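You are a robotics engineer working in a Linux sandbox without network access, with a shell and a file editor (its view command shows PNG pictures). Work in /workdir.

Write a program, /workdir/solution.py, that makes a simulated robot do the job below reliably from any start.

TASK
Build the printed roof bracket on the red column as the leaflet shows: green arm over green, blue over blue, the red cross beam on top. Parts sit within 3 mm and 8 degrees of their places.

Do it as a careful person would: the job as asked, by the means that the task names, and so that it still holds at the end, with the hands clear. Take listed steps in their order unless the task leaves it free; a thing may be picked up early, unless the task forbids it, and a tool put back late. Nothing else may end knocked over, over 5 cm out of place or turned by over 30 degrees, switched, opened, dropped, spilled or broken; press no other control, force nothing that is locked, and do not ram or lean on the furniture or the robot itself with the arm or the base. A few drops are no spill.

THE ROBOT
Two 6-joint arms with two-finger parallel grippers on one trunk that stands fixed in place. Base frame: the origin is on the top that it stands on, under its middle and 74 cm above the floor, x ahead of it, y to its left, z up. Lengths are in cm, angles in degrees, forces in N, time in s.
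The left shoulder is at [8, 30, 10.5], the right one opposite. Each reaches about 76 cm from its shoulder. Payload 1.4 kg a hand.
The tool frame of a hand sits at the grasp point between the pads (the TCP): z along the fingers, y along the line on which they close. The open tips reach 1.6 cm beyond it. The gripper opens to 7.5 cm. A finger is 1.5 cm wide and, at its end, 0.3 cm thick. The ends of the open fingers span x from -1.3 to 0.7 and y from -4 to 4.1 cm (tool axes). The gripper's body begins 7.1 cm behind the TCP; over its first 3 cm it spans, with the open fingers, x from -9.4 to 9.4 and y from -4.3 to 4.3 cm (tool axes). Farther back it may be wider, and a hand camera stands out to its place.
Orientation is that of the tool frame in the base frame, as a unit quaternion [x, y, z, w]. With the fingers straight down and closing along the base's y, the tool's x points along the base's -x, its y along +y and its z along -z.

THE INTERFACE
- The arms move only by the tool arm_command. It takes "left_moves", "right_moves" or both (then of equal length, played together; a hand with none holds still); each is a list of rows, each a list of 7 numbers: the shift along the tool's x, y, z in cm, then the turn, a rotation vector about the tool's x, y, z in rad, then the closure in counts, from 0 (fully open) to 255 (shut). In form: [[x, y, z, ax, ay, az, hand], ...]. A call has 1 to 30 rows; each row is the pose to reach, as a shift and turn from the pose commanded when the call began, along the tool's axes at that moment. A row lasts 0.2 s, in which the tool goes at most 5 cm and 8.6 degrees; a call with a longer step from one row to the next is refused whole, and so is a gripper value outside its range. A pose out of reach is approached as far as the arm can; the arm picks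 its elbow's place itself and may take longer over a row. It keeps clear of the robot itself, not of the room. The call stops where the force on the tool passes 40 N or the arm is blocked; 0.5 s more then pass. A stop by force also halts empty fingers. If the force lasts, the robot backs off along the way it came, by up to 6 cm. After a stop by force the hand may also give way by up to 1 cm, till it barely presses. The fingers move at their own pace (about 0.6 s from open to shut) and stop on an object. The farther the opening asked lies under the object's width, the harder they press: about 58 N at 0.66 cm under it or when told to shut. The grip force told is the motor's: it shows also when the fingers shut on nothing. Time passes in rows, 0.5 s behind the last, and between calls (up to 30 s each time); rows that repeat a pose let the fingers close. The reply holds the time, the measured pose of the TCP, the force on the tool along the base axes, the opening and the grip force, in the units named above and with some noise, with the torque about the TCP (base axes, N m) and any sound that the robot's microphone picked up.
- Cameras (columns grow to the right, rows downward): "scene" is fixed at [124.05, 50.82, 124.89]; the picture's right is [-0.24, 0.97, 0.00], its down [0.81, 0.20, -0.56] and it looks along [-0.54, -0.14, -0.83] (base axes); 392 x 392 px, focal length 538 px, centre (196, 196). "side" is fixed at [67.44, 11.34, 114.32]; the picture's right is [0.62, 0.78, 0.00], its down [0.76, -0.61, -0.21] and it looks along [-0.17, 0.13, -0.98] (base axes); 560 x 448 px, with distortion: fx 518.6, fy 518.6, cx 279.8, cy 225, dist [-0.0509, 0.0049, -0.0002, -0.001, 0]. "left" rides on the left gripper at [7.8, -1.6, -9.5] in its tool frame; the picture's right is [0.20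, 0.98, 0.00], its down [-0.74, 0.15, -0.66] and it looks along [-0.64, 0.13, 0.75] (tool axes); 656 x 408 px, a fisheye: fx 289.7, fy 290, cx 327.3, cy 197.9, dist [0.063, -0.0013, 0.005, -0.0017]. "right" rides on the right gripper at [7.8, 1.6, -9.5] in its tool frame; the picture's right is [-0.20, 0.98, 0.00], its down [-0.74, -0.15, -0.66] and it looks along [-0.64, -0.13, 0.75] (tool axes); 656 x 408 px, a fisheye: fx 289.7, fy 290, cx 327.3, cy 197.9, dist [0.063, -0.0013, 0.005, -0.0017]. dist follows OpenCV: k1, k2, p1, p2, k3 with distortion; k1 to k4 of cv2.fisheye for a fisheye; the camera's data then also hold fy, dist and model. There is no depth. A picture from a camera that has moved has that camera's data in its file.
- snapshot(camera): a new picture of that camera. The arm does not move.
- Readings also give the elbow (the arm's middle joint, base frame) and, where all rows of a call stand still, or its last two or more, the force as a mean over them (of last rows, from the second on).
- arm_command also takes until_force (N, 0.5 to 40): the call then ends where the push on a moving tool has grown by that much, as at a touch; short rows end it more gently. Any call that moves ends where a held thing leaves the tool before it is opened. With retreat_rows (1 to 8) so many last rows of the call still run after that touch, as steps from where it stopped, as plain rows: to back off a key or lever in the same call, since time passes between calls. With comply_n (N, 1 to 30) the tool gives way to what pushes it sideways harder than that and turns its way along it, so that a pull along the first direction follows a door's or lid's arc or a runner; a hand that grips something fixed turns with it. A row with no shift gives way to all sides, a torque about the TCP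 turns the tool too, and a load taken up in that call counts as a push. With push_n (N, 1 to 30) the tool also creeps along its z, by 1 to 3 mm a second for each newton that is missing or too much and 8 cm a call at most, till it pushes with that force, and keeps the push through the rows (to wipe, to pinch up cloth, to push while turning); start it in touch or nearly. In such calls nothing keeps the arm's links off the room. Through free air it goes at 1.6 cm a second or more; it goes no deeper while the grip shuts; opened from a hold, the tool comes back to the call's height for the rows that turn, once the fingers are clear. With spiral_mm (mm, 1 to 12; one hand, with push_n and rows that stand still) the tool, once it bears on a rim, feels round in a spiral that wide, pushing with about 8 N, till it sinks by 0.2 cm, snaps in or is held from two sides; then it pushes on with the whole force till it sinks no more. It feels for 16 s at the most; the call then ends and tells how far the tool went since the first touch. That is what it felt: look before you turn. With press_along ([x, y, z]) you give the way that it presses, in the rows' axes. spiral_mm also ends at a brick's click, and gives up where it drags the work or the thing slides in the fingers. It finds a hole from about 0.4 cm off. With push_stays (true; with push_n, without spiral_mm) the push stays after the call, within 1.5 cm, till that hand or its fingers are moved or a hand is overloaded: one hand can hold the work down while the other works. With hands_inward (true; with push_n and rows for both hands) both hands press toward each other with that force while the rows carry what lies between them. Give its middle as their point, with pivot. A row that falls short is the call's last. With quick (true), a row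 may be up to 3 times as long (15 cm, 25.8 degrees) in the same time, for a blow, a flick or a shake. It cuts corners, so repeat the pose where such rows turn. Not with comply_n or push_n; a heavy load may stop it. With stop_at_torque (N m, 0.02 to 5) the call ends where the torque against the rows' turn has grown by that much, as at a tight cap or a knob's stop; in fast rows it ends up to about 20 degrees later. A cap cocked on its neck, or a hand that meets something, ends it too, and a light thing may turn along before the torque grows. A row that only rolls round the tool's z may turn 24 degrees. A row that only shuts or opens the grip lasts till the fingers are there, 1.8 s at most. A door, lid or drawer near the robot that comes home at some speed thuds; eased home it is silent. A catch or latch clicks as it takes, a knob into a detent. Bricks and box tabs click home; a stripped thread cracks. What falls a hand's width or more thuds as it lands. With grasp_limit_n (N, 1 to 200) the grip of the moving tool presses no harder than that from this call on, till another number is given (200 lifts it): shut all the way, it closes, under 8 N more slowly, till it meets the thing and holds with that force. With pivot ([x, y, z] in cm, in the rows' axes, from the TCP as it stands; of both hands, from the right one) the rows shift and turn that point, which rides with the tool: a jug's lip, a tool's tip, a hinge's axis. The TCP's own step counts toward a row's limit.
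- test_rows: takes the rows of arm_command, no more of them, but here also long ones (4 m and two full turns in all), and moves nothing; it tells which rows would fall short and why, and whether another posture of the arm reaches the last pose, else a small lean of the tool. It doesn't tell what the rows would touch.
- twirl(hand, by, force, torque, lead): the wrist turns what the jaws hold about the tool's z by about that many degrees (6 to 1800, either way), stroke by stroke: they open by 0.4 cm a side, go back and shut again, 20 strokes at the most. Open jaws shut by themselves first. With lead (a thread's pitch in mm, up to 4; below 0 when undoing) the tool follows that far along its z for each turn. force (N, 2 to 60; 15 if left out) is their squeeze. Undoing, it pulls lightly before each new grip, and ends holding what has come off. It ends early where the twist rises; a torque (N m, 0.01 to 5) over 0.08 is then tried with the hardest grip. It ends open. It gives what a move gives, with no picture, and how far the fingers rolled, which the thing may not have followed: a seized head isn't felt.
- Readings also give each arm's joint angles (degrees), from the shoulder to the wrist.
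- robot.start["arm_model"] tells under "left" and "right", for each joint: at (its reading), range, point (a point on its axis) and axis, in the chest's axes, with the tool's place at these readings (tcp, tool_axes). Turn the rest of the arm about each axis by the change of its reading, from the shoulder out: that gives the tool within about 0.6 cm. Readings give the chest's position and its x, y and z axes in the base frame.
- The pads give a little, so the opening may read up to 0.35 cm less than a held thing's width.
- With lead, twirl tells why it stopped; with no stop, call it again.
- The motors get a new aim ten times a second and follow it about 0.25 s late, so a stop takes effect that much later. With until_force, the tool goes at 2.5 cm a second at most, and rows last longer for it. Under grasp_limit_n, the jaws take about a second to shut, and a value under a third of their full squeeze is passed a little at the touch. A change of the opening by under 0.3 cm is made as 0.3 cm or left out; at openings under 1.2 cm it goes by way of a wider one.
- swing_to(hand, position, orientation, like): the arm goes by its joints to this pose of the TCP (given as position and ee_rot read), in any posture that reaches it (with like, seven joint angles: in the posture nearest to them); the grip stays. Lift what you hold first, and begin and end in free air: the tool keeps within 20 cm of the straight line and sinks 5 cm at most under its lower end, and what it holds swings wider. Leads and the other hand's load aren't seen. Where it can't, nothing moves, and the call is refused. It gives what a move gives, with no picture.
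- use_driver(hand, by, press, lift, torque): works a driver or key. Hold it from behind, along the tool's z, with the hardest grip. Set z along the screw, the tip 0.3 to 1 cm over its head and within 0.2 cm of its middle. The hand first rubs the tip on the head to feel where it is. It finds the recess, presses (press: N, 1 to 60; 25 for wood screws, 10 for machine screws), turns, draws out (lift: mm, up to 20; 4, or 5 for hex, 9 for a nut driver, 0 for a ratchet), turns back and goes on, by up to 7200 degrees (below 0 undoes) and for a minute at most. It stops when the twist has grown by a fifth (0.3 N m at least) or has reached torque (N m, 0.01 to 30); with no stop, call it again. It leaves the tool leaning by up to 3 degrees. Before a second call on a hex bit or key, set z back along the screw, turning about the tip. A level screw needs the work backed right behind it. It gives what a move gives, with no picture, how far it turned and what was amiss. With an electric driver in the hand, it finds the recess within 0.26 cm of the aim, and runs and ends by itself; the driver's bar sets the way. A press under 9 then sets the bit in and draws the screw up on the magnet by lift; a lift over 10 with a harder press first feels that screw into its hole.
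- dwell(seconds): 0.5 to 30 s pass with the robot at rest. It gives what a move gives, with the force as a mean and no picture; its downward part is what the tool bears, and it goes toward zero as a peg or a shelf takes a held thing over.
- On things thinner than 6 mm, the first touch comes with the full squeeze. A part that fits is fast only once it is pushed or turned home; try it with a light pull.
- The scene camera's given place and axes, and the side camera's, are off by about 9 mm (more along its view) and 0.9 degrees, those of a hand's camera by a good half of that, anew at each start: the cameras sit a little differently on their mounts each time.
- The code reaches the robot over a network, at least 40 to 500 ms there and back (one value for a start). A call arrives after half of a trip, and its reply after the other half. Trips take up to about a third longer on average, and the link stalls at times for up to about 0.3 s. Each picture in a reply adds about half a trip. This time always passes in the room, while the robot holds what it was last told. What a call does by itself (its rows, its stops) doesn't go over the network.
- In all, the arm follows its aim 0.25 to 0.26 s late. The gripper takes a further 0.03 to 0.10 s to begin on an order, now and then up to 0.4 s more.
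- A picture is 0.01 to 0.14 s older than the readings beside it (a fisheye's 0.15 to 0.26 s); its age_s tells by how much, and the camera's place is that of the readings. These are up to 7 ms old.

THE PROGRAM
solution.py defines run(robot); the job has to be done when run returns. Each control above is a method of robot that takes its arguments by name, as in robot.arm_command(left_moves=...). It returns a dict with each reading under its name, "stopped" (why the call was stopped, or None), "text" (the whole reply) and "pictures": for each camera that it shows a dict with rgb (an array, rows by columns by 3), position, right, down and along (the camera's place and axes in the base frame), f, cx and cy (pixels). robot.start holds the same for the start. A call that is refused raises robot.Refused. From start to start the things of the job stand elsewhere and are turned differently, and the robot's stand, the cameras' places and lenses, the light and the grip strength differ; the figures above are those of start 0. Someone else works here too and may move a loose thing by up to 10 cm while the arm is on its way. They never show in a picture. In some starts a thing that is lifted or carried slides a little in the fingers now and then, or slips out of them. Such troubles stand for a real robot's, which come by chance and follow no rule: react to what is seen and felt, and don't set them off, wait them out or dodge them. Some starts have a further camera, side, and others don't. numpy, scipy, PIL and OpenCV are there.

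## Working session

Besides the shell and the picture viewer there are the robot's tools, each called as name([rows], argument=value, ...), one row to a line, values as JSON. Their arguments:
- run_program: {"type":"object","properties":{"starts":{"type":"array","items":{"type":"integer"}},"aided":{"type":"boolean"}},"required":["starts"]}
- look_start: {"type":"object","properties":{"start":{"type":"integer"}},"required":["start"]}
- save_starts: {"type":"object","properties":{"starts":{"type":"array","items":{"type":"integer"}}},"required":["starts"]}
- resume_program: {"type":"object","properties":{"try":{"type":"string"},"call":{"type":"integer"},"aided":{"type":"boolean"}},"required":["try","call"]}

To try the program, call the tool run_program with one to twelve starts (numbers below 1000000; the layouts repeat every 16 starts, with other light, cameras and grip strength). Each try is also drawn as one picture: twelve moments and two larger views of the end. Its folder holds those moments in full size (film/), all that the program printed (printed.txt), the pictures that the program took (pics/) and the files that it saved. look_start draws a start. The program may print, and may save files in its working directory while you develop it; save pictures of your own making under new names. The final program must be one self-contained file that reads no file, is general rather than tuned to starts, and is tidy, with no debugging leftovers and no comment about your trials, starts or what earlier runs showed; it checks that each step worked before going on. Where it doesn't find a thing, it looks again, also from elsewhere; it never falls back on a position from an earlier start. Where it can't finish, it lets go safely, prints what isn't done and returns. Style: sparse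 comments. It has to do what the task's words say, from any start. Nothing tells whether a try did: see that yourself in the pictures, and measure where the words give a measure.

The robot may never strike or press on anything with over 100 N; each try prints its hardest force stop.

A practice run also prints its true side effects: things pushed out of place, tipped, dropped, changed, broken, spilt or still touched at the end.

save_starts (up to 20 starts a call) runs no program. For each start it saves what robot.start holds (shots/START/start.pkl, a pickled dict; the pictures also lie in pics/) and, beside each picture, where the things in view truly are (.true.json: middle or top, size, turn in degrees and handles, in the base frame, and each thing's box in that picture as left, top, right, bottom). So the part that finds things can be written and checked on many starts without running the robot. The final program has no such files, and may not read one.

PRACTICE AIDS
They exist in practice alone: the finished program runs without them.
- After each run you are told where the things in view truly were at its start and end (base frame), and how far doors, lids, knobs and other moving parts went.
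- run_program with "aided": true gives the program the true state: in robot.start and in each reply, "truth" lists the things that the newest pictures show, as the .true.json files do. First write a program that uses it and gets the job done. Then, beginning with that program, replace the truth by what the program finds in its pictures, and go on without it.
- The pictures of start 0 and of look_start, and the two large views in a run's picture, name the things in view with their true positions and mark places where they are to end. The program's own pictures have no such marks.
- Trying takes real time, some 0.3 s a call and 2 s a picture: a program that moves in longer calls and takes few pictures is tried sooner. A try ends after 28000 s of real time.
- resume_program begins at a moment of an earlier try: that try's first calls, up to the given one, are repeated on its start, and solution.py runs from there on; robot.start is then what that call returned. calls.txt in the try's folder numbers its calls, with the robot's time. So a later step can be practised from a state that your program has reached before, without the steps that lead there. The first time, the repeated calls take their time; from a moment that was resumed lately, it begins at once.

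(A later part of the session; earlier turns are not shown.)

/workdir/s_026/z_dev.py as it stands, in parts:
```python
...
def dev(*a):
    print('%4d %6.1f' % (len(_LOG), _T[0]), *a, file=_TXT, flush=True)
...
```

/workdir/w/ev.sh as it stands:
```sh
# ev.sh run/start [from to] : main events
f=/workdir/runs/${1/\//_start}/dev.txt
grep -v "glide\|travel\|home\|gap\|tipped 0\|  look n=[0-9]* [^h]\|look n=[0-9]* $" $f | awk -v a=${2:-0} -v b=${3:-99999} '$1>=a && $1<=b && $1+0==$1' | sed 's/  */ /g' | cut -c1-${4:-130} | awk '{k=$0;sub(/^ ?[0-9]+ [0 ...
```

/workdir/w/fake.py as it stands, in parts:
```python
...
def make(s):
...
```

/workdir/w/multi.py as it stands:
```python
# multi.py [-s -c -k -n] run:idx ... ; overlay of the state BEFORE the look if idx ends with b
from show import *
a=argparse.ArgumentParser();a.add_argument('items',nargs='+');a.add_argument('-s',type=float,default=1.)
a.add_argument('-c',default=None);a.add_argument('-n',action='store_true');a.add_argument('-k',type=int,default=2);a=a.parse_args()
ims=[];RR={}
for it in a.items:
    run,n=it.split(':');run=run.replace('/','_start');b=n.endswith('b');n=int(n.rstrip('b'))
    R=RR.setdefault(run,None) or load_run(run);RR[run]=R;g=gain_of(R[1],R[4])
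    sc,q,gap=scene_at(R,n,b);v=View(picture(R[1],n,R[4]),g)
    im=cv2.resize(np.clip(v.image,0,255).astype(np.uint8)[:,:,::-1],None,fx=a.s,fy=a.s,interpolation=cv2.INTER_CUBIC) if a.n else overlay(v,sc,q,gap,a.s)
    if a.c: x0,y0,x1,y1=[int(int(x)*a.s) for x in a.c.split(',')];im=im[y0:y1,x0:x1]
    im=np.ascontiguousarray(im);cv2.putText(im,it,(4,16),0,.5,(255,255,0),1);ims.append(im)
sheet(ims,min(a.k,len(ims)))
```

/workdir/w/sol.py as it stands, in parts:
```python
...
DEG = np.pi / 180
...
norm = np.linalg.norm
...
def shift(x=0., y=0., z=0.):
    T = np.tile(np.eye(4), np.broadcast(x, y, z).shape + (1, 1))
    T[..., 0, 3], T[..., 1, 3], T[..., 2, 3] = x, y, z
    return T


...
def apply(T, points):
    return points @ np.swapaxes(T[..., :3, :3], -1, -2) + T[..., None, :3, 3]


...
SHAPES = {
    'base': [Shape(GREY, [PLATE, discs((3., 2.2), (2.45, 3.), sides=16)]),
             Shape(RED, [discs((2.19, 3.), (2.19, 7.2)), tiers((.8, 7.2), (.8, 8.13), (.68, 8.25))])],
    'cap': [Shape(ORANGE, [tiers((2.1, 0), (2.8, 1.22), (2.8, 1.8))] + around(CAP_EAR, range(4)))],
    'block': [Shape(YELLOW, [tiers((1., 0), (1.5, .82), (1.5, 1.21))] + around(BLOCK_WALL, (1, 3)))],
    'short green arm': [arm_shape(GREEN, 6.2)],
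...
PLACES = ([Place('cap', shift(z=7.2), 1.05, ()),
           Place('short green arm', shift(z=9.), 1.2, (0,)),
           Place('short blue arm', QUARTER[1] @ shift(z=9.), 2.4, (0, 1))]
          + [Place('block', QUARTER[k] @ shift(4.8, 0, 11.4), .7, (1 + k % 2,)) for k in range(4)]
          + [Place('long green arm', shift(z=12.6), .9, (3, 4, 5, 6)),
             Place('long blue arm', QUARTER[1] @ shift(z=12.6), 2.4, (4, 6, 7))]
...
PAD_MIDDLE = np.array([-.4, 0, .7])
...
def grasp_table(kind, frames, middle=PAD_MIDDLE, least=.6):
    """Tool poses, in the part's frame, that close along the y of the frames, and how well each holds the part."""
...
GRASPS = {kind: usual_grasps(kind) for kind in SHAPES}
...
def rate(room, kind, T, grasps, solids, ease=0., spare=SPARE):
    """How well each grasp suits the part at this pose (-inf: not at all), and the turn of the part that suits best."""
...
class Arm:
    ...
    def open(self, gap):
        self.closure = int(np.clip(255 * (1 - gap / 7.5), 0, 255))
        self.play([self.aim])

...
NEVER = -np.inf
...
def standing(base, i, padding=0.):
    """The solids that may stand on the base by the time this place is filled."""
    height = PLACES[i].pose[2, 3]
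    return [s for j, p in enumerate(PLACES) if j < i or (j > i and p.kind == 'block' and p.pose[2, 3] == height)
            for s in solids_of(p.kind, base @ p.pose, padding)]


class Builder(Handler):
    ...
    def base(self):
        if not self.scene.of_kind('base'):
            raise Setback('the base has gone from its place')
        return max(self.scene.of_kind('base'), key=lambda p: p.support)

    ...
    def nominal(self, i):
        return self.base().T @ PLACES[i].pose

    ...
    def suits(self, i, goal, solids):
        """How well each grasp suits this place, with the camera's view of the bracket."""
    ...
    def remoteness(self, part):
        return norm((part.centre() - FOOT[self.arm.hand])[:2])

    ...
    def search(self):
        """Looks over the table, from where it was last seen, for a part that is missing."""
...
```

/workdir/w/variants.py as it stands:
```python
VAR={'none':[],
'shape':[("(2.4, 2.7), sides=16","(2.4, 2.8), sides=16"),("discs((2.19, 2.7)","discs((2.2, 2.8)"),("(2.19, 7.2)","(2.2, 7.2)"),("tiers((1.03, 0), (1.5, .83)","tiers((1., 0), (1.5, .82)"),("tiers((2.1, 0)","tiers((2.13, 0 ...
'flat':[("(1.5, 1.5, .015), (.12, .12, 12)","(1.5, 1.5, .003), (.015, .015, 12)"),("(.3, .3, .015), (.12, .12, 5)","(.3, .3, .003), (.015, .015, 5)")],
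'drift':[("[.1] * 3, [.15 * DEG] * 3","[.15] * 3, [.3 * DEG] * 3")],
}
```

```bash
cd /workdir/w && cat > slides.py <<'EOF'
import glob,re,numpy as np
for f in sorted(glob.glob('/workdir/runs/0*/dev.txt')):
    if int(f.split('/')[-2][:3])<15: continue
    pick=None;shown=False
    for l in open(f):
        if 'PICK' in l: pick=re.sub(r' +',' ',l.strip());shown=False
        m=re.search(r'held (\S+)/(\d+) \[([^\]]*)\]',l)
        if m and not shown:
            v=np.array(m[3].split(),float)
            if np.linalg.norm(v[:3])>4 or np.linalg.norm(v[3:])>3.5 or float(m[1])<.45:
                shown=True;k=re.search(r'PICK [\d.]* ?([a-z ]+) \[.*grasp (\[[^\]]*\]) lean (\S+)',pick)
                print(f.split('/')[-2].replace('_start','/'),l.split()[0],k and k.groups(),m[1],m[2],v)
EOF
python slides.py | cut -c1-150
```

```text
015/0 155 ('block', '[-0. -0.74 1.96]', '37') 0.94 62 [ 1.8  0.1  3.9 -0.1  2.9  0.2]
015/15 146 ('block', '[0.31 0.26 2.99]', '-7') 0.50 78 [ 4.  -2.  -4.6 -5.4  0.8 -0.2]
015/3 533 ('cross beam', '[-0. -2.36 2.04]', '22') 0.87 359 [ 6.2 -0.6 16.3 -0.1 -0.7 -0.7]
016/4 624 ('block', '[-0. -0.1 2.1]', '34') 0.95 57 [ 3.6  0.3  3.   0.2 -2.1  0.2]
017/18 109 ('block', '[ 0.74 -0. 1.96]', '38') 0.97 62 [ 4.1 -0.1  3.4 -0.2 -0.7  0.3]
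018/18 578 ('block', '[-0.31 -0.14 2.7 ]', '-7') 1.00 58 [ 2.7  0.9 -3.3  1.7 -0.2  0.3]
019/24 105 ('cross beam', '[-9.78 0. 2.06]', '45') 0.97 202 [-0.7  0.4 -0.6  0.   4.7  0.2]
023/34 806 ('block', '[0. 0.7 2.06]', '30') 0.91 64 [-0.3  0.3  1.9  0.3  3.8 -0.3]
023/34 837 ('cross beam', '[-0. -3.74 1.86]', '38') 0.97 286 [-0.6  0.4  0.7  0.1  4.   0.3]
023/37 118 ('block', '[0. 0.64 2.14]', '23') 0.82 60 [-1.8  0.6  1.5  0.4  4.5  0.3]
023/40 97 ('cross beam', '[-8.28 0. 1.76]', '45') 0.88 201 [-0.7  0.4 -0.4  0.1  4.   0.2]
023/40 223 ('block', '[ 0.31 -0.26 2.99]', '-7') 0.92 72 [  1.1  -3.2  -1.5 -14.1   0.4  -0.6]
023/41 104 ('cross beam', '[-8.24 0. 1.86]', '38') 0.89 204 [-0.8  0.4 -0.5 -0.1  4.   0.1]
023/41 159 ('cross beam', '[-9.74 0. 1.86]', '38') 0.94 181 [-1.2  0.4 -1.2 -0.   5.4  0.1]
023/41 295 ('cap', '[ 2.17 -0. 2.27]', '15') 0.96 72 [-0.6  0.3  0.6  0.3  3.8  0.2]
023/41 566 ('long blue arm', '[-0.4 0.12 2.47]', '0') 1.00 102 [-0.1  0.7 -0.6 -3.5 -0.4  0.2]
023/41 611 ('long blue arm', '[-0.4 0.12 2.47]', '0') 1.00 103 [ 0.1  0.6 -0.4 -3.4 -0.9  0.2]
023/41 674 ('long blue arm', '[-0.4 0.12 2.47]', '0') 1.00 102 [ 0.2  0.5  0.2 -4.1 -0.6  0.3]
023/41 695 ('long blue arm', '[-0.4 0.12 2.47]', '-0') 1.00 102 [ 0.1  0.4 -0.5 -3.4 -0.7  0.6]
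024/44 127 ('cross beam', '[-9.7 0. 2.26]', '30') 0.96 181 [-2.   0.3 -1.7 -0.1  4.4  0.1]
024/44 160 ('block', '[0. 0. 2.46]', '-30') 1.00 57 [ 0.1  0.1  4.  -0.1 -0.3  0.1]
024/44 513 ('block', '[-0.74 0. 1.96]', '38') 0.79 73 [ 0.5  0.3 -1.4  0.2 -3.5  0.2]
024/44 869 ('cross beam', '[-0. -5.2 1.96]', '30') 0.95 296 [-2.3  0.2  0.6  0.   3.9  0.1]
024/44 1098 ('cross beam', '[-0. -5.24 1.86]', '37') 0.86 275 [-0.6  0.2 -0.5  0.1  4.9  0.1]
025/44 51 ('block', '[-0.49 0. 2.04]', '8') 0.85 68 [-0.   0.1  4.   0.   1.   0.2]
025/44 615 ('block', '[ 0.78 -0. 1.86]', '45') 1.00 56 [ 2.9  0.3  2.8  0.  -1.9  0.1]
025/49 372 ('block', '[-0.64 0. 2.14]', '23') 0.83 63 [2.5 0.3 4.3 0.1 0.1 0.1]
025/49 684 ('cross beam', '[-3.78 0. 1.76]', '45') 0.89 278 [-1.   0.4  0.4  0.   4.9  0.2]
025/50 101 ('cross beam', '[-9.78 0. 1.76]', '45') 0.96 195 [ 0.   0.4 -1.  -0.2  5.2  0.1]
025/50 638 ('long green arm', '[0.86 0. 2.04]', '22') 0.99 94 [ 3.5  0.1  2.2 -0.5 -2.8  0.3]
025/50 835 ('cross beam', '[-3.7 0. 1.96]', '30') 0.97 321 [1.4 0.3 3.  0.  3.6 0.3]
025/53 97 ('cross beam', '[-9.74 0. 1.86]', '38') 0.96 174 [-0.4  0.4 -0.3  0.1  3.9  0.2]
025/53 260 ('cross beam', '[-8.28 0. 1.76]', '45') 0.97 208 [-0.1  0.4 -1.6 -0.1  3.5  0.3]
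025/55 167 ('block', '[-0.64 0. 2.14]', '23') 0.97 62 [ 2.5  0.1  4.1  0.   0.8 -0.1]
025/56 181 ('block', '[-0.4 0.25 2.95]', '-0') 0.96 79 [  0.2  -3.6  -0.8 -15.2  -0.3   0.2]
026/57 240 ('block', '[-0.08 0.49 2.35]', '7') 0.80 61 [-5.   4.4  9.4  7.9  4.9  0.3]
026/58 126 ('short blue arm', '[4.36 0. 2.04]', '22') 0.99 122 [ 0.6 -0.2 -0.8  0.7 -4.1 -0.4]
026/59 479 ('long blue arm', '[ 6.74 -0. 2.16]', '32') 0.00 99 [ 0.  0. -0. -0. -0.  0.]
026/59 1157 ('long blue arm', '[-8.36 0. 2.04]', '23') 0.92 112 [ 0.9 -1.9  3.5  1.7  0.5  0.3]
026/59 1246 ('long blue arm', '[-8.36 0. 2.04]', '23') 0.98 118 [-4.  -1.2  3.9  3.1 -0.1 -0.9]
026/63 173 ('cap', '[0. 2.17 2.67]', '15') 0.98 101 [-0.5  0.3  0.2  0.1  3.9  0.3]
026/63 499 ('long blue arm', '[-9.7 0. 1.96]', '30') 0.00 99 [ 0. -0.  0. -0. -0. -0.]
026/63 755 ('block', '[0.11 0.1 2.51]', '-22') 0.93 61 [ 1.6 -1.4 -1.6 -4.7 -2.9 -0.7]
026/63 816 ('long blue arm', '[8.79 0. 2.33]', '-15') 1.00 97 [-3.4  1.9  3.8 -2.8 -3.9 -0.7]
026/64 219 ('short green arm', '[ 5.49 -0. 2.49]', '8') 1.00 23 [-2.5  0.4 -3.3  0.4  2.2  0.1]
026/64 251 ('short blue arm', '[-4.36 0. 2.34]', '22') 0.94 111 [ 2.7  0.   3.3 -0.9  0.7 -0.1]
```

```bash
cd /workdir/w && cat fake.py | head -120; cat fakeall.sh
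```

```text
# kinematic stand-in (no pictures): checks planning and job logic on the true layouts
from p1 import *
class Fake:
    class Refused(Exception): pass
    def __init__(s,st): s.start=st;s.n=0;s.rows=0
def make(s):
    sc,room,base=true_scene(s);st=pickle.load(open(f'/workdir/shots/{s}/start.pkl','rb'))
    b=Builder.__new__(Builder);b.scene,b.room,b.handled,b.seen=sc,room,Counter(),{};b.gain=None;b.jams=Counter();b.view=View(st['pictures'][sc.hand],np.ones(3,np.float32));b.setbacks=Counter();b.lane=None;b.regrip=b.doubtful=False;b.tipped=lambda:0;b.left_as_is=set();b.site=None;b.lookout=namedtuple('L','gone')(lambda *a:[])
    class A(Arm):
        def play(a,aims,**k):
            a.robot.n+=1;a.robot.rows+=len(aims)
            T=links(a.hand,np.vstack([a.aim,aims]))[3];d=log(inv(T[:-1])@T[1:])
            assert norm(d[:,:3],axis=1).max()<4.9 and norm(d[:,3:],axis=1).max()<8.5*DEG,d
            a.aim=a.q=np.array(aims[-1]);a.gap=7.5*(1-a.closure/255) if a.closure<255 else a.width
        def snapshot(a,*k): pass
        def get_in_step(a): a.in_step=True
    b.arm=A(Fake(st),sc.hand);b.arm.width=0;b.arm.q=b.arm.aim=b.arm.wanted=tower(0,0)
    m=Map.__new__(Map);m.centre=FOOT[sc.hand][:2]+(15,0);P=grid(m.centre,m.HALF,0,m.CELL)
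    sg=1 if sc.hand=='left' else -1;n=np.array([1,-sg,0])/2**.5
    edge=max(apply(p.T,p.shapes[0].corners).dot(n).max() for p in sc.parts)+3
    m.room=np.clip(edge-2-P@n,0,None);sc.table=m
    b.survey=lambda:None
    def look(**k): b.seen={p:(1,99) for p in sc.parts}
    b.look=look;pick=b.pick
    def pk(p,g,*a): b.arm.width=span(p.kind,g)-.1;b.trace.append(sol_short(p.kind)+('~' if a and a[0]>.81 else '*' if a else ''));pick(p,g,*a)
    drag=b.drag
    def dg(p,c,pull): b.arm.width=0;b.trace.append('d%s%.0f-%.0f@%.0f/%.0f'%(sol_short(p.kind),norm(p.T[:2,3]-FOOT[sc.hand][:2]),norm(pull),np.degrees(np.arccos(np.clip(unit(pull[:2])@unit(FOOT[sc.hand][:2]-p.T[:2,3]),-1,1))),np.degrees(np.arccos(-c[2,2]))));drag(p,c,pull)
    b.drag=dg;sweep=b.sweep
    def sw(p,g,T,E,st): r=norm(p.T[:2,3]-FOOT[sc.hand][:2]);sweep(p,g,T,E,st);b.trace.append(('SW' if abs(heading(inv(T)@E))<.01 else 'ARC')+('^' if T[2,2]<.995 else '')+'%.0f>%.0f/%.0f'%(r,norm(p.T[:2,3]-FOOT[sc.hand][:2]),norm(st)))
    b.sweep=sw
    b.pick=pk;b.trace=[]
    return b
def sol_short(k): return ''.join(w[0] for w in k.split()[:2]).upper()
if __name__=='__main__':
  for s in map(int,sys.argv[1:]):
    t=time.time();b=make(s)
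    try: b.build();b.withdraw()
    except (Stuck,Setback) as e: print('STUCK',e)
    print(s,' '.join(b.trace),'calls',b.arm.robot.n,'rows',b.arm.robot.rows,'t%.0f'%(time.time()-t),flush=True)
export OMP_NUM_THREADS=1 OPENBLAS_NUM_THREADS=1
(python fake.py 0 1 2 3 4 5 6 7 > f0.txt 2>&1 & sleep 3; python fake.py 8 9 10 11 12 13 14 15 > f1.txt 2>&1; wait); cat f0.txt f1.txt | uniq -c | cut -c5-200
```

```bash
cd /workdir/w && cat > gr1.py <<'EOF'
from fake import *
def ug(kind):
    half = int(SHAPES[kind][0].high[0])
    along=np.arange(1-half,half-.4,.5)
    return grasp_table(kind,[shift(x,0,z) for x in along for z in (1.25,1.55,1.85,2.15)])
for k in ('long blue arm','short blue arm'): GRASPS[k]=ug(k)
for s in map(int,sys.argv[1:]):
    b=make(s)
    for i in (2,8):
        kind=PLACES[i].kind;poses,merits=GRASPS[kind]
        solids=b.room.solids([p for p in b.scene.parts if p.kind!='base'])+standing(b.base().T,i)
        sc=b.suits(i,b.nominal(i),solids);r0=rate(b.room,kind,b.nominal(i),poses,solids)[0]
        pad=apply(poses,PAD_MIDDLE[None])[:,0];lean=np.arcsin(-poses[:,2,0])/DEG
        print(s,kind,'r %.0f'%b.remoteness(b.base()))
        for x in np.unique(pad[:,0].round(1)):
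            m=np.flatnonzero((abs(pad[:,0]-x)<.01)&(sc>NEVER))
            if len(m):
                j=m[sc[m].argmax()];print('   x %4.1f n %2d best h %.2f lean %3.0f score %.2f = rate %.2f merit %.2f sight %.2f'%(-x,len(m),pad[j,2],lean[j],sc[j],r0[j],merits[j],sc[j]-r0[j]-merits[j]))
EOF
python gr1.py 11 15
```

```text
11 short blue arm r 30
   x  5.0 n 40 best h 1.85 lean   8 score 1.25 = rate -0.00 merit 1.25 sight 0.00
   x  4.5 n 39 best h 1.85 lean   8 score 0.99 = rate -0.34 merit 1.33 sight 0.00
   x  4.0 n 34 best h 1.85 lean   8 score 0.70 = rate -0.70 merit 1.40 sight 0.00
   x  3.5 n  8 best h 2.15 lean   8 score 0.01 = rate -0.90 merit 0.91 sight 0.00
   x -3.5 n  9 best h 2.15 lean -22 score 0.04 = rate -1.17 merit 1.20 sight 0.00
   x -4.0 n 47 best h 1.85 lean   8 score 0.58 = rate -0.82 merit 1.40 sight 0.00
   x -4.5 n 65 best h 1.85 lean   8 score 0.99 = rate -0.33 merit 1.32 sight 0.00
   x -5.0 n 62 best h 1.85 lean   8 score 1.25 = rate -0.00 merit 1.25 sight 0.00
   x -5.5 n 60 best h 1.25 lean   8 score 1.20 = rate -0.00 merit 1.20 sight 0.00
11 long blue arm r 30
   x  9.0 n 19 best h 1.25 lean  22 score 0.16 = rate -0.48 merit 0.64 sight 0.00
   x  8.5 n 21 best h 1.25 lean  22 score 0.29 = rate -0.42 merit 0.71 sight 0.00
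   x  8.0 n 24 best h 1.55 lean  30 score 0.12 = rate -0.66 merit 0.78 sight 0.00
   x  7.5 n 25 best h 1.55 lean  22 score -0.19 = rate -1.05 merit 0.86 sight 0.00
   x  7.0 n 12 best h 1.85 lean  30 score -0.41 = rate -1.31 merit 0.90 sight 0.00
   x  6.5 n  4 best h 2.15 lean  30 score -0.82 = rate -1.31 merit 0.49 sight 0.00
   x  6.0 n  1 best h 2.15 lean  15 score -1.01 = rate -1.58 merit 0.57 sight 0.00
   x  3.0 n  2 best h 2.15 lean  53 score -0.35 = rate -1.59 merit 1.24 sight 0.00
   x  2.5 n 14 best h 1.85 lean  22 score 0.48 = rate -1.07 merit 1.55 sight 0.00
   x  2.0 n  9 best h 1.85 lean  45 score 0.21 = rate -1.46 merit 1.67 sight 0.00
   x -2.5 n 18 best h 1.55 lean  15 score 0.60 = rate -1.02 merit 1.63 sight 0.00
   x -3.0 n  9 best h 2.15 lean -22 score 0.33 = rate -0.95 merit 1.28 sight 0.00
   x -3.5 n  6 best h 2.15 lean -30 score 0.10 = rate -1.22 merit 1.32 sight 0.00
   x -4.0 n  5 best h 2.15 lean -30 score 0.02 = rate -1.22 merit 1.24 sight 0.00
   x -4.5 n  5 best h 2.15 lean -30 score -0.05 = rate -1.22 merit 1.17 sight 0.00
   x -5.0 n  5 best h 2.15 lean -30 score -0.13 = rate -1.22 merit 1.09 sight 0.00
   x -5.5 n  6 best h 2.15 lean -37 score -0.23 = rate -1.36 merit 1.12 sight 0.00
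   x -6.0 n  7 best h 2.15 lean -37 score -0.32 = rate -1.37 merit 1.05 sight 0.00
   x -6.5 n  7 best h 2.15 lean -37 score -0.50 = rate -1.48 merit 0.97 sight 0.00
   x -7.0 n 18 best h 2.15 lean -30 score -0.54 = rate -1.33 merit 0.79 sight 0.00
   x -7.5 n 37 best h 2.15 lean -37 score -0.43 = rate -1.25 merit 0.82 sight 0.00
   x -8.0 n 43 best h 2.15 lean -37 score -0.30 = rate -1.04 merit 0.75 sight 0.00
   x -8.5 n 39 best h 1.25 lean -15 score -0.04 = rate -0.72 merit 0.68 sight 0.00
   x -9.0 n 37 best h 1.25 lean -22 score -0.01 = rate -0.64 merit 0.63 sight 0.00
   x -9.5 n 32 best h 1.25 lean -22 score -0.10 = rate -0.70 merit 0.59 sight 0.00
15 short blue arm r 43
   x  5.0 n 29 best h 1.55 lean  15 score 1.20 = rate -0.05 merit 1.25 sight 0.00
   x  4.5 n 28 best h 1.85 lean  22 score 0.92 = rate -0.34 merit 1.25 sight 0.00
   x  4.0 n 27 best h 1.85 lean  22 score 0.57 = rate -0.76 merit 1.33 sight 0.00
   x  3.5 n  6 best h 2.15 lean  22 score -0.16 = rate -1.06 merit 0.91 sight 0.00
   x -3.5 n  9 best h 2.15 lean -37 score -0.02 = rate -1.44 merit 1.42 sight 0.00
   x -4.0 n 34 best h 1.85 lean  22 score 0.55 = rate -0.80 merit 1.35 sight 0.00
   x -4.5 n 53 best h 1.85 lean  22 score 0.92 = rate -0.35 merit 1.28 sight -0.00
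   x -5.0 n 50 best h 1.85 lean  22 score 0.91 = rate -0.10 merit 1.20 sight -0.20
   x -5.5 n 48 best h 1.25 lean -22 score 0.98 = rate -0.22 merit 1.19 sight 0.00
15 long blue arm r 43
   x  9.0 n 24 best h 1.25 lean  30 score 0.44 = rate -0.19 merit 0.64 sight 0.00
   x  8.5 n 24 best h 1.55 lean  30 score 0.51 = rate -0.19 merit 0.70 sight 0.00
   x  8.0 n 24 best h 1.85 lean  30 score 0.41 = rate -0.34 merit 0.75 sight 0.00
   x  7.5 n 24 best h 1.85 lean  30 score 0.03 = rate -0.80 merit 0.83 sight 0.00
   x  7.0 n 11 best h 1.85 lean  30 score -0.24 = rate -1.14 merit 0.90 sight 0.00
   x  6.5 n  3 best h 2.15 lean  30 score -0.65 = rate -1.13 merit 0.49 sight 0.00
   x  3.0 n  2 best h 2.15 lean  53 score -0.35 = rate -1.59 merit 1.24 sight 0.00
   x  2.5 n 12 best h 1.85 lean  30 score 0.46 = rate -1.12 merit 1.58 sight 0.00
   x  2.0 n  9 best h 1.85 lean  45 score 0.21 = rate -1.46 merit 1.67 sight 0.00
   x -2.5 n  9 best h 1.85 lean  30 score 0.52 = rate -1.09 merit 1.61 sight 0.00
   x -3.0 n  7 best h 2.15 lean -37 score 0.09 = rate -1.40 merit 1.50 sight 0.00
   x -3.5 n  5 best h 2.15 lean -37 score 0.08 = rate -1.34 merit 1.42 sight 0.00
   x -4.0 n  5 best h 2.15 lean -30 score -0.01 = rate -1.25 merit 1.24 sight 0.00
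   x -4.5 n  5 best h 2.15 lean -30 score -0.05 = rate -1.22 merit 1.17 sight 0.00
   x -5.0 n  5 best h 2.15 lean -30 score -0.13 = rate -1.22 merit 1.09 sight 0.00
   x -5.5 n  6 best h 2.15 lean -22 score -0.20 = rate -1.10 merit 0.90 sight 0.00
   x -6.0 n  7 best h 2.15 lean -22 score -0.28 = rate -1.10 merit 0.83 sight 0.00
   x -6.5 n  7 best h 2.15 lean -22 score -0.34 = rate -1.10 merit 0.75 sight 0.00
   x -7.0 n 16 best h 2.15 lean -30 score -0.24 = rate -1.03 merit 0.79 sight 0.00
   x -7.5 n 29 best h 2.15 lean -30 score -0.08 = rate -0.79 merit 0.72 sight 0.00
   x -8.0 n 35 best h 2.15 lean -37 score 0.14 = rate -0.61 merit 0.75 sight 0.00
   x -8.5 n 34 best h 1.85 lean -22 score 0.44 = rate -0.25 merit 0.69 sight 0.00
   x -9.0 n 33 best h 1.85 lean -22 score 0.42 = rate -0.22 merit 0.64 sight 0.00
   x -9.5 n 32 best h 1.25 lean -22 score 0.38 = rate -0.22 merit 0.59 sight 0.00
```

```bash
cd /workdir/w && awk '$1>=455 && $1<=485' ../runs/026_start62/dev.txt | cut -c1-100| grep -v travel; echo; awk '$1>=430 && $1<=458' ../runs/026_start64/dev.txt | cut -c1-100 | grep -v travel; echo; bash ev.sh 026/57 290 430; grep -h -B3 "the block does not go" ../runs/026_start{58,60}/dev.txt | cut -c1-100
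```

```text
 455  832.1   look n=15 held 0.93/27 [-0.5 0.6 0.2 0.4 0.5 0.3] B:0.64/22
 456  834.2     home 0.37 [-0.3 0.2 -0.3 -0.4 0.1 -0.0]
 457  836.2     glide [0.2 0.4 -0.3 -0.4 -0.0 0.0]
 460  839.7     home 0.89 [0.3 0.4 0.8 -0.1 -0.2 0.1]
 461  841.8     glide [1.6 -0.2 4.8 -0.1 -0.9 0.0]
 462  848.6 WIGGLE long blue arm [2.4 0.2 5.9 0.0 0.0 0.0]
 462  848.6 SETBACK the long blue arm does not go in
 463  850.7 PUT [44.96 26.5  12.65] tilt 0
 466  852.3   look n=15 held 0.88/24 [-1.1 0.7 -0.1 0.4 0.9 0.4] B:0.67/24
 467  855.7     glide [-0.6 0.8 -1.8 0.1 0.8 0.3]
 468  857.2     glide [0.2 0.2 -0.4 0.2 0.3 -0.1]
 469  858.6     glide [0.2 -0.6 -0.0 -0.2 -0.0 0.0]
 470  858.6   look n=15 held 0.97/29 [-0.7 0.7 0.5 0.6 0.5 0.3]
 477  867.7     home 0.34 [-0.3 0.1 -0.4 0.2 -0.1 -0.0]
 478  869.7     glide [0.1 1.2 0.2 0.0 -0.1 0.0]
 479  870.8     home 0.17 [-0.1 0.1 1.0 0.1 -0.1 0.0]
 480  872.8     glide [0.6 -0.3 0.6 0.0 -0.0 -0.0]
 481  872.8     tipped 0.09
 482  875.1     glide [0.5 -0.2 1.0 0.0 -0.1 -0.0]
 483  876.3     home 0.35 [-0.0 -0.3 -0.8 0.0 -0.1 0.1]

 430  852.7   look n=15 held 0.97/31 [-1.7 0.4 -1.4 -0.0 1.3 0.3]
 432  856.6     home 0.12 [-0.1 0.1 -0.8 -0.2 0.0 -0.0]
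 433  858.7     glide [0.1 -0.1 0.6 -0.2 -0.1 -0.0]
 436  862.6     home 0.41 [0.2 -0.2 0.4 -0.0 0.0 0.1]
 437  864.7     glide [2.4 1.0 4.4 0.4 -0.6 -0.1]
 438  871.6 WIGGLE long blue arm [3.6 1.0 4.7 0.0 0.0 0.0]
 438  871.6 SETBACK the long blue arm does not go in
 439  874.0 PUT [44.22 35.6  12.64] tilt 0
 442  875.7   look n=15 held 0.97/31 [-1.7 0.4 -1.4 -0.2 1.3 0.4] B:0.62/29
 443  879.8     glide [-2.1 0.4 -2.9 -0.1 0.7 0.4]
 444  881.5     glide [0.6 0.3 -0.3 0.1 0.2 0.0]
 445  883.0     glide [-0.2 0.2 -0.1 0.1 0.3 -0.0]
 446  883.0   look n=15 held 0.97/31 [-1.7 0.4 -1.3 -0.0 1.3 0.3] B:0.68/28
 449  888.1     home 0.36 [-0.2 -0.3 0.2 0.1 -0.2 0.2]
 450  890.3     glide [-0.1 -0.5 0.0 0.0 -0.1 0.3]
 453  894.3     home 0.58 [-0.3 0.4 0.5 -0.0 -0.0 0.0]
 454  896.4     glide [0.4 1.3 0.7 -0.0 0.0 0.0]
 455  896.4     tipped 0.03
 456  899.0     glide [0.4 1.2 0.1 -0.1 0.2 0.1]
 458  901.6     home 0.44 [-0.1 -0.1 -0.2 0.0 -0.0 -0.1]

 292 659.6 PUT [45.66 38.3 9.04] tilt 0
 295 662.2 look n=15 held 0.95/21 [0.2 0.3 0.2 0.0 -0.0 0.2]
 299 668.1 look n=15 held 0.91/22 [0.1 0.3 0.2 -0.1 -0.1 0.2]
 315 686.9 PLACED 1 short green arm [-0.5 -0.2 0.3 0.3 -0.1 -0.2] goal [-0.3 -0.3 0.3 -0.0 0.0 -0.1] (0.9655172413793104, 87)
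 315 686.9 PICK short blue arm [16.32 21.79 -0.01] grasp [4.36 0. 2.04] lean 23 [-30. -30. 150. 49. 19. 56.]
 327 705.9 PUT [45.66 38.26 9.05] tilt 0
 330 710.1 look n=15 held 0.88/110 [1.6 0.8 0.4 0.4 0.9 -0.9] B:0.66/32 B:0.70/23
 334 715.3 look n=15 held 0.94/111 [2.0 0.8 0.1 0.4 1.0 -0.9] B:0.64/36 B:0.62/26
 347 736.7 WIGGLE short blue arm [-1.3 2.0 2.9 0.0 0.0 0.0]
 347 736.7 SETBACK the short blue arm does not go in
 348 738.7 PUT [45.55 38.26 9.04] tilt 0
 351 740.2 look n=15 held 0.90/104 [2.0 0.9 -0.0 0.5 1.5 -0.8] B:0.46/28 B:0.70/23
 355 745.4 look n=15 held 0.93/108 [2.1 0.9 -0.1 0.5 1.4 -0.8] B:0.60/25 C0:0.50/28
 365 763.9 WIGGLE short blue arm [-0.4 0.2 6.1 0.0 0.0 0.0]
 365 763.9 SETBACK the short blue arm does not go in
 366 765.9 PUT [28.74 2.46 0. ] tilt 0
 369 771.2 look n=15 held 0.87/110 [1.9 0.8 -0.4 0.5 1.4 -0.6]
 376 782.9 PICK short blue arm [29.07 2.23 -0.01] grasp [4.36 0. 2.34] lean 22 [-47. 22. 100. 42. 17. 46.]
 387 800.2 PUT [45.7 38.51 9.03] tilt 0
 390 805.1 look n=15 held 1.00/112 [-0.5 0.3 -1.9 0.2 -0.5 -0.2] B:0.70/33 B:0.70/23
 394 810.3 look n=15 held 0.97/108 [-0.4 0.3 -1.9 0.1 -0.4 -0.2] B:0.61/28 B:0.70/23
 407 831.8 WIGGLE short blue arm [3.0 0.8 5.8 0.0 0.0 0.0]
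 407 831.8 SETBACK the short blue arm does not go in
 408 833.8 PUT [45.49 38.12 9.04] tilt 0
 411 835.3 look n=15 held 0.98/103 [-0.3 0.4 -2.1 0.1 -0.2 -0.0] B:0.65/31
 415 840.7 look n=15 held 0.99/112 [-0.5 0.4 -1.9 0.1 -0.2 0.0] B:0.54/24
 421 854.9 WIGGLE short blue arm [0.1 2.5 -1.4 0.0 0.0 0.0]
 429 863.4 PLACED 2 short blue arm [0.2 -0.6 0.1 -0.1 0.1 0.6] goal [-0.0 -0.6 0.1 -0.0 0.0 -0.1] (0.9393939393939394, 66)
 429 863.4 PICK block [26.76 -3.94 -0.02] grasp [ 0.64 -0. 2.14] lean 22 [-59. 20. 104. 32. 2. 4.]
 168  316.7     tipped 0.18
 169  318.9     glide [0.8 -0.4 4.5 0.1 -0.5 -0.1]
 170  325.8 WIGGLE block [0.8 -0.4 3.5 0.0 0.0 0.0]
 170  325.8 SETBACK the block does not go in
--
 369  626.2     tipped 0.49
 370  633.4 WIGGLE block [-0.3 -1.1 -1.5 0.0 0.0 0.0]
 371  633.4     tipped 0.56
 371  633.4 SETBACK the block does not go in
```

```bash
cd /workdir/w && for d in ../runs/02[3-6]*; do n=$(grep -c -E "[A-Z][0-9]+:0.00/99" $d/dev.txt); [ $n -gt 0 ] && echo $d $n $(grep -E "[A-Z][0-9]+:0.00/99" $d/dev.txt | head -6 | awk '{printf "%s:",$1; for(i=1;i<=NF;i++) if($i ~ /[A-Z][0-9]+:0.00/) printf "%s ",substr($i,1,index($i,":")-1)}'); done; cat replay.py
```

```text
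../runs/026_start59 88 465:B3 470:B3 479:B5 490:B3 500:B3 504:B3
../runs/026_start62 3 594:B11 596:B11 604:B6
../runs/026_start63 62 499:B3 LG7 512:B5 B3 LG7 526:B5 SB2 LG7 538:B5 B3 LG7 542:B5 LG7 557:LG7
# replay.py VARIANT runs... : re-runs the filter over logged pictures; believed-true relative to the base (mm)
import os;os.environ['OMP_NUM_THREADS']=os.environ['OPENBLAS_NUM_THREADS']='1'
import sys,glob,pickle,numpy as np
np.set_printoptions(precision=2,suppress=True,linewidth=190)
SRC=''.join(open(f).read() for f in sorted(glob.glob('/workdir/s/[a-y]_*.py')))
from variants import VAR
for v in sys.argv[1].split('+'):
    for a,b in VAR[v]:
        assert a in SRC,a
        SRC=SRC.replace(a,b)
exec(SRC);cv2.setNumThreads(1)
NAME={'cap block':'cap','bearing block':'block','column base':'base'}
def picture(LOG,n,hand):
    p=dict(LOG[n-1][2]['pictures'][hand]);p['rgb']=cv2.imdecode(p['rgb'],1);return p
def rel(sc,q,p,tr,h):
    T=sc.tool(q)@p.T if p is sc.held else p.T;B=sc.of_kind('base')[0].T
    t=[x for x in tr if NAME.get(x['name'],x['name'])==p.kind];tb=[x for x in tr if x['name']=='column base']
    if not t or not tb: return
    tb=tb[0];yaw=tb['yaw']+90*round((heading(B)/DEG-tb['yaw'])/90);Bt=shift(*tb['centre'][:2])@turn(Z,yaw*DEG)
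    c=apply(inv(B)@T,p.shapes[0].centre[None])[0]
    if norm(c[:2])>11: return
    t=min(t,key=lambda x:norm(apply(inv(Bt),np.array([x['centre']]))[0]-c));e=c-apply(inv(Bt),np.array([t['centre']]))[0]
    a=np.arctan2(*(Bt[:2,3]-FOOT[h][:2])[::-1])
    return [*(10*turn(Z,yaw*DEG-a)[:3,:3]@e),((heading(inv(B)@T)/DEG-t['yaw']+yaw)+45)%90-45]
held_rows,end_rows,tilt=[],[],[]
_f=Scene.follow_strays
def _fs(s,v,q,gap,fit,fresh,skip):
    before=[p for p in s.loose() if p.kind!='block' and fit.expected.get(p,0)>=40 and share(fit,p)<.72];r=_f(s,v,q,gap,fit,fresh,skip)
    if os.environ.get('S'):
        for p in before: print('  ',d[-11:],n,p.kind,'%.2f/%d bare %d'%(share(fit,p),fit.expected[p],fit.bare[p]),'GONE' if p not in s.parts else 'moved %.1f'%distance(r.poses[p],fit.poses[p]) if p in fresh else '')
    return r
Scene.follow_strays=_fs
for d in sorted(sum([glob.glob('/workdir/runs/'+a.replace('/','_start')+'*') for a in sys.argv[2:]],[])):
  try:
    st,LOG,ST,leaf,h=pickle.load(open(d+'/log.pkl','rb'))
    g=white_balance(picture(LOG,ST[0][0],h));sc=Scene(h,inv(read_pose(st,h))@camera_pose(st['pictures'][h]))
    B=Builder.__new__(Builder);B.scene=sc;last=None
    def moves(a,b): return [(i,l) for i,l in enumerate(LOG[a:b],a) if l[0]=='arm_command' and isinstance(l[2],dict)]
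    for k,(n,q,gap,err,parts) in enumerate(ST):
        v=View(picture(LOG,n,h),g)
        if k<11:
            sc.observe(v,q,gap,fingers=k<3)
            if k==10: sc.observe(View(st['pictures'][h],g),read_joints(st,h),st[h+'_finger_gap']);sc.leaflet=leaf
            continue
        n0,q0,gap0,_,parts0=ST[k-1];H=[p for p in parts if p[3]];placed=None;tr=LOG[n-1][2].get('truth') or []
        search=[p[0] for p in parts]!=[p[0] for p in parts0] or bool(sc.missing()) or any(distance(a[1],b[1])>1 and a[3]==b[3] for a,b in zip(parts,parts0))
        if H and not sc.held:
            i=[i for i,l in moves(n0,n) if 'grasp_limit_n' in l[1]][0];qq=read_joints(moves(0,i)[-1][1][2],h)
            sc.take(min(sc.of_kind(H[0][0]),key=lambda p:distance(p.T,sc.tool(qq))),qq)
        elif sc.held and not H:
            p=sc.held;op=[l for i,l in moves(n0,n) if l[1][h+'_moves'][-1][6]<255]
            new={x[2] for x in parts}-{x[2] for x in parts0}
            T=sc.tool(read_joints(op[0][2],h))@p.T if op else None
            if T is None or (not new and T[2,3]>1): sc.forget(p)
            else:
                sc.held=None
                if new:
                    i=new.pop();sc.reset(p,shift(z=B.goal(i)[2,3]-T[2,3])@T,spread(T,(.2,.2,.2),(2,2,2)))
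                    p.place,p.T=i,nearest_twin(p.kind,p.T,B.nominal(i))
                    for o in B.built().values(): sc.loosen(o,(.06,.06,.01),(.1,.1,.6))
                    sc.loosen(B.base(),(.02,.02,0),(0,0,.1));placed=p
                    if last: held_rows.append([i,*last])
                else: sc.reset(p,*lying(levelled(T)))
        if sc.held: sc.loosen(sc.held,(.04,.01,.04),(.2,.5,.2))
        if k==len(ST)-3:
            for o in B.built().values(): sc.loosen(o,(.15,.15,.15),(1.5,1.5,1.5))
        if not B.built() and sc.of_kind('base'):
            b=B.base();L=[p[1] for p in parts if p[0]=='base']
            if L and misfit('block',b.T,L[0])[1]>.7 or L and (b.T[:3,0]@L[0][:3,0])<0:
                S=inv(b.T)@nearest_twin('base',b.T,L[0]);A=np.eye(len(sc.cov));A[sc.slot(b),sc.slot(b)]=adjoint(inv(S));sc.cov=A@sc.cov@A.T;b.T=b.T@S
        sc.observe(v,q,gap,fingers=not sc.held and not placed and abs(gap-gap0)>.2,search=search and not sc.held)
        for kind in set(sc.missing()):
            for x in parts:
                if x[0]==kind and not x[3] and x[2] is None and all(distance(p.T,x[1])>1.5 for p in sc.of_kind(kind)) and len(sc.of_kind(kind))<COUNT[kind]:
                    sc.reset(Part(kind,x[1]),*(lying(levelled(x[1])) if x[1][2,2]>.99 else anyhow(x[1])))
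        if placed: B.seat(placed)
        if sc.held and sc.of_kind('base'): last=rel(sc,q,sc.held,tr,h)
    tr=sum([LOG[s[0]-1][2].get('truth') or [] for s in ST[-3:]],[])
    e=[[i,*r] for i,p in B.built().items() for r in [rel(sc,q,p,tr,h)] if r];end_rows+=e
    b=B.base().T;a=np.arctan2(*(b[:2,3]-FOOT[h][:2])[::-1]);tilt.append([*(turn(Z,-a)[:3,:3]@b[:3,2])[:2]/DEG,10*b[2,3]])
    if os.environ.get('V'): print(d[-11:],np.mean([x[1:] for x in e if x[0]>6],0),np.array(tilt[-1]),flush=True)
  except Exception as ex: import traceback;print(d[-11:],'failed',n,repr(ex)[:80],traceback.extract_tb(ex.__traceback__)[0].lineno)
print('==',sys.argv[1],'tilt/z',np.mean(tilt,0),np.std(tilt,0))
for name,rows in (('held',held_rows),('end',end_rows)):
    R=np.array(rows);R=R[norm(R[:,1:4],axis=1)<6]
    print(name,' | '.join('%s %s±%s'%(nm,R[np.isin(R[:,0],ids),1:4].mean(0).round(1),R[np.isin(R[:,0],ids),1:4].std(0).round(1)) for nm,ids in (('short',(1,2)),('long',(7,8)),('up',(9,10,11,12)),('X',(13,)))))
```

```bash
cd /workdir/w && python multi.py -s 2 -c 150,0,480,260 026/57:323 026/57:334 026/57:394 026/57:415; python rel.py 026/57 | tr '|' '\n' | head -14; bash ev.sh 026/62 560 680
```

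```text
026/57 212 CB z19.3 [-0.4 1.0 0.8] y-0.5 
 264 C z13.2 [-0.4 1.2 1.2] y0.7 
 268 C z8.5 [0.1 0.8 0.3] y0.2 
 295 SG z14.8 [-0.6 1.0 0.9] y0.5 
 299 SG z10.8 [-0.5 0.4 1.2] y0.0 
 330 SB z14.6 [-0.0 2.9 -1.2] y0.5 
 334 SB z11.8 [-0.4 3.0 -0.6] y1.0 
 351 SB z15.2 [-0.7 3.7 0.1] y0.5 
 355 SB z12.0 [-0.3 3.6 -0.7] y1.2 
 390 SB z14.0 [-0.1 1.7 0.1] y-0.2 
 394 SB z11.8 [0.0 1.1 0.6] y0.5 
 411 SB z14.2 [-0.4 1.4 0.1] y-0.1 
 415 SB z11.9 [0.5 1.0 0.1] y0.6 
 446 B z18.1 [-1.0 0.9 0.2] y0.1 
 573 1021.2 PUT [39.14 20.14 15.07] tilt 0
 576 1026.2 look n=15 held 0.98/60 [-0.5 0.4 -1.0 0.1 0.9 0.1]
 580 1032.3 look n=15 held 1.00/58 [-0.7 0.4 -1.1 0.1 1.3 0.1]
 589 1044.4 PLACED 11 block [-12.9 -0.1 8.5 -3.4 1.2 5.7] goal [-1.5 -0.3 0.8 -0.0 -0.0 0.1] (0.78125, 64)
 596 1062.1 AUDIT
 596 1062.1 SEARCH ['block']
 612 1109.0 ADOPT True block [40.42 21.36 16.48] up [-0.85 0.01 0.53]
 612 1109.0 PICK 0.8 block [39.8 20.72 15.92] grasp [-0.99 0. 0.81] lean 40 [-26. 9. 86. 69. 39. 69.]
 625 1142.5 PUT [30.06 16.59 1.5 ] tilt 90
 629 1150.8 look n=15 held 0.91/55 [-0.5 0.4 -0.7 0.4 0.2 -0.2] B:0.61/18
 636 1163.2 EXPECT block True (0.8955223880597015, 67) [-0.62 -0.82 -0. ]
 636 1163.2 PICK 0.8 block [29.92 16.73 1.5 ] grasp [-1.15 0. 1.41] lean -37 [-58. 24. 114. 60. 33. -55.]
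 650 1189.5 PUT [28.36 14.37 0.24] tilt 14
 653 1193.5 look n=15 held 1.00/62 [0.1 0.4 -0.2 0.0 -0.1 -0.2]
 660 1206.1 EXPECT block True (0.7922077922077922, 77) [-0.01 0.28 1.05]
 660 1206.1 PICK block [28.37 14.37 -0. ] grasp [-0. 0. 2.46] lean -30 [ -9. -1. 142. 32. -29. 105.]
 671 1228.7 PUT [39.16 20.08 15.06] tilt 0
 675 1238.7 look n=15 held 0.98/54 [0.4 0.6 -0.5 -0.0 -0.0 0.6] B:0.57/30
 679 1245.3 look n=15 held 0.94/54 [0.3 0.7 -0.4 -0.0 -0.0 0.8] B:0.67/33 B4:0.53/34Traceback (most recent call last):
  File "/workdir/w/multi.py", line 9, in <module>
    sc,q,gap=scene_at(R,n,b);v=View(picture(R[1],n,R[4]),g)
                                    ~~~~~~~^^^^^^^^^^^^^
  File "/workdir/w/show.py", line 8, in picture
    p=dict(LOG[n-1][2]['pictures'][hand]);p['rgb']=cv2.imdecode(p['rgb'],1);return p
           ~~~~~~~~~~~~~~~~~~~~~~~^^^^^^
KeyError: 'left'
```

View /workdir/w/a.png

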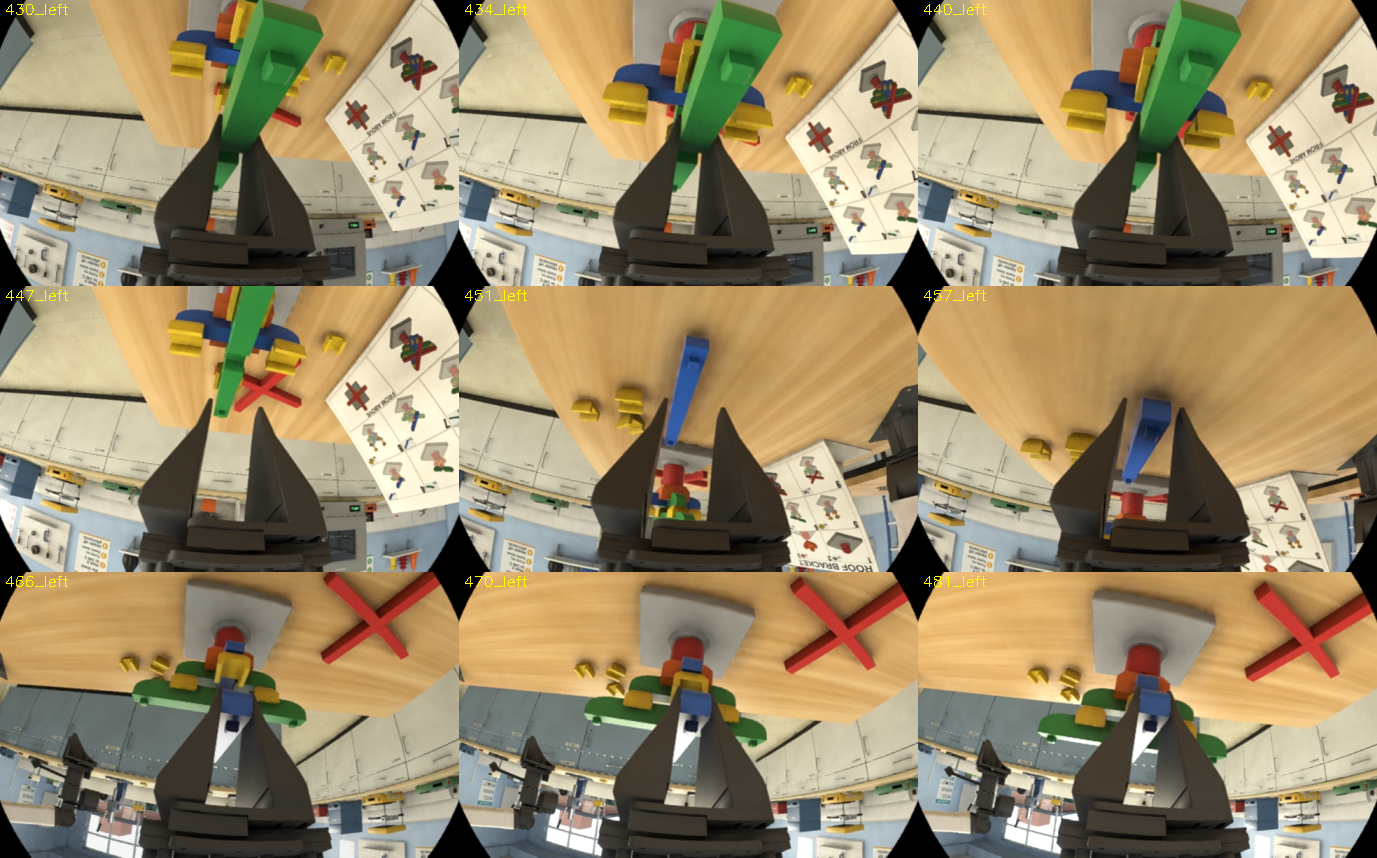

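```bash
cd /workdir/w
python multi.py -s 2 -c 150,0,480,260 026/57:330 026/57:334 026/57:394 026/57:415
```

```text
(no output)
```

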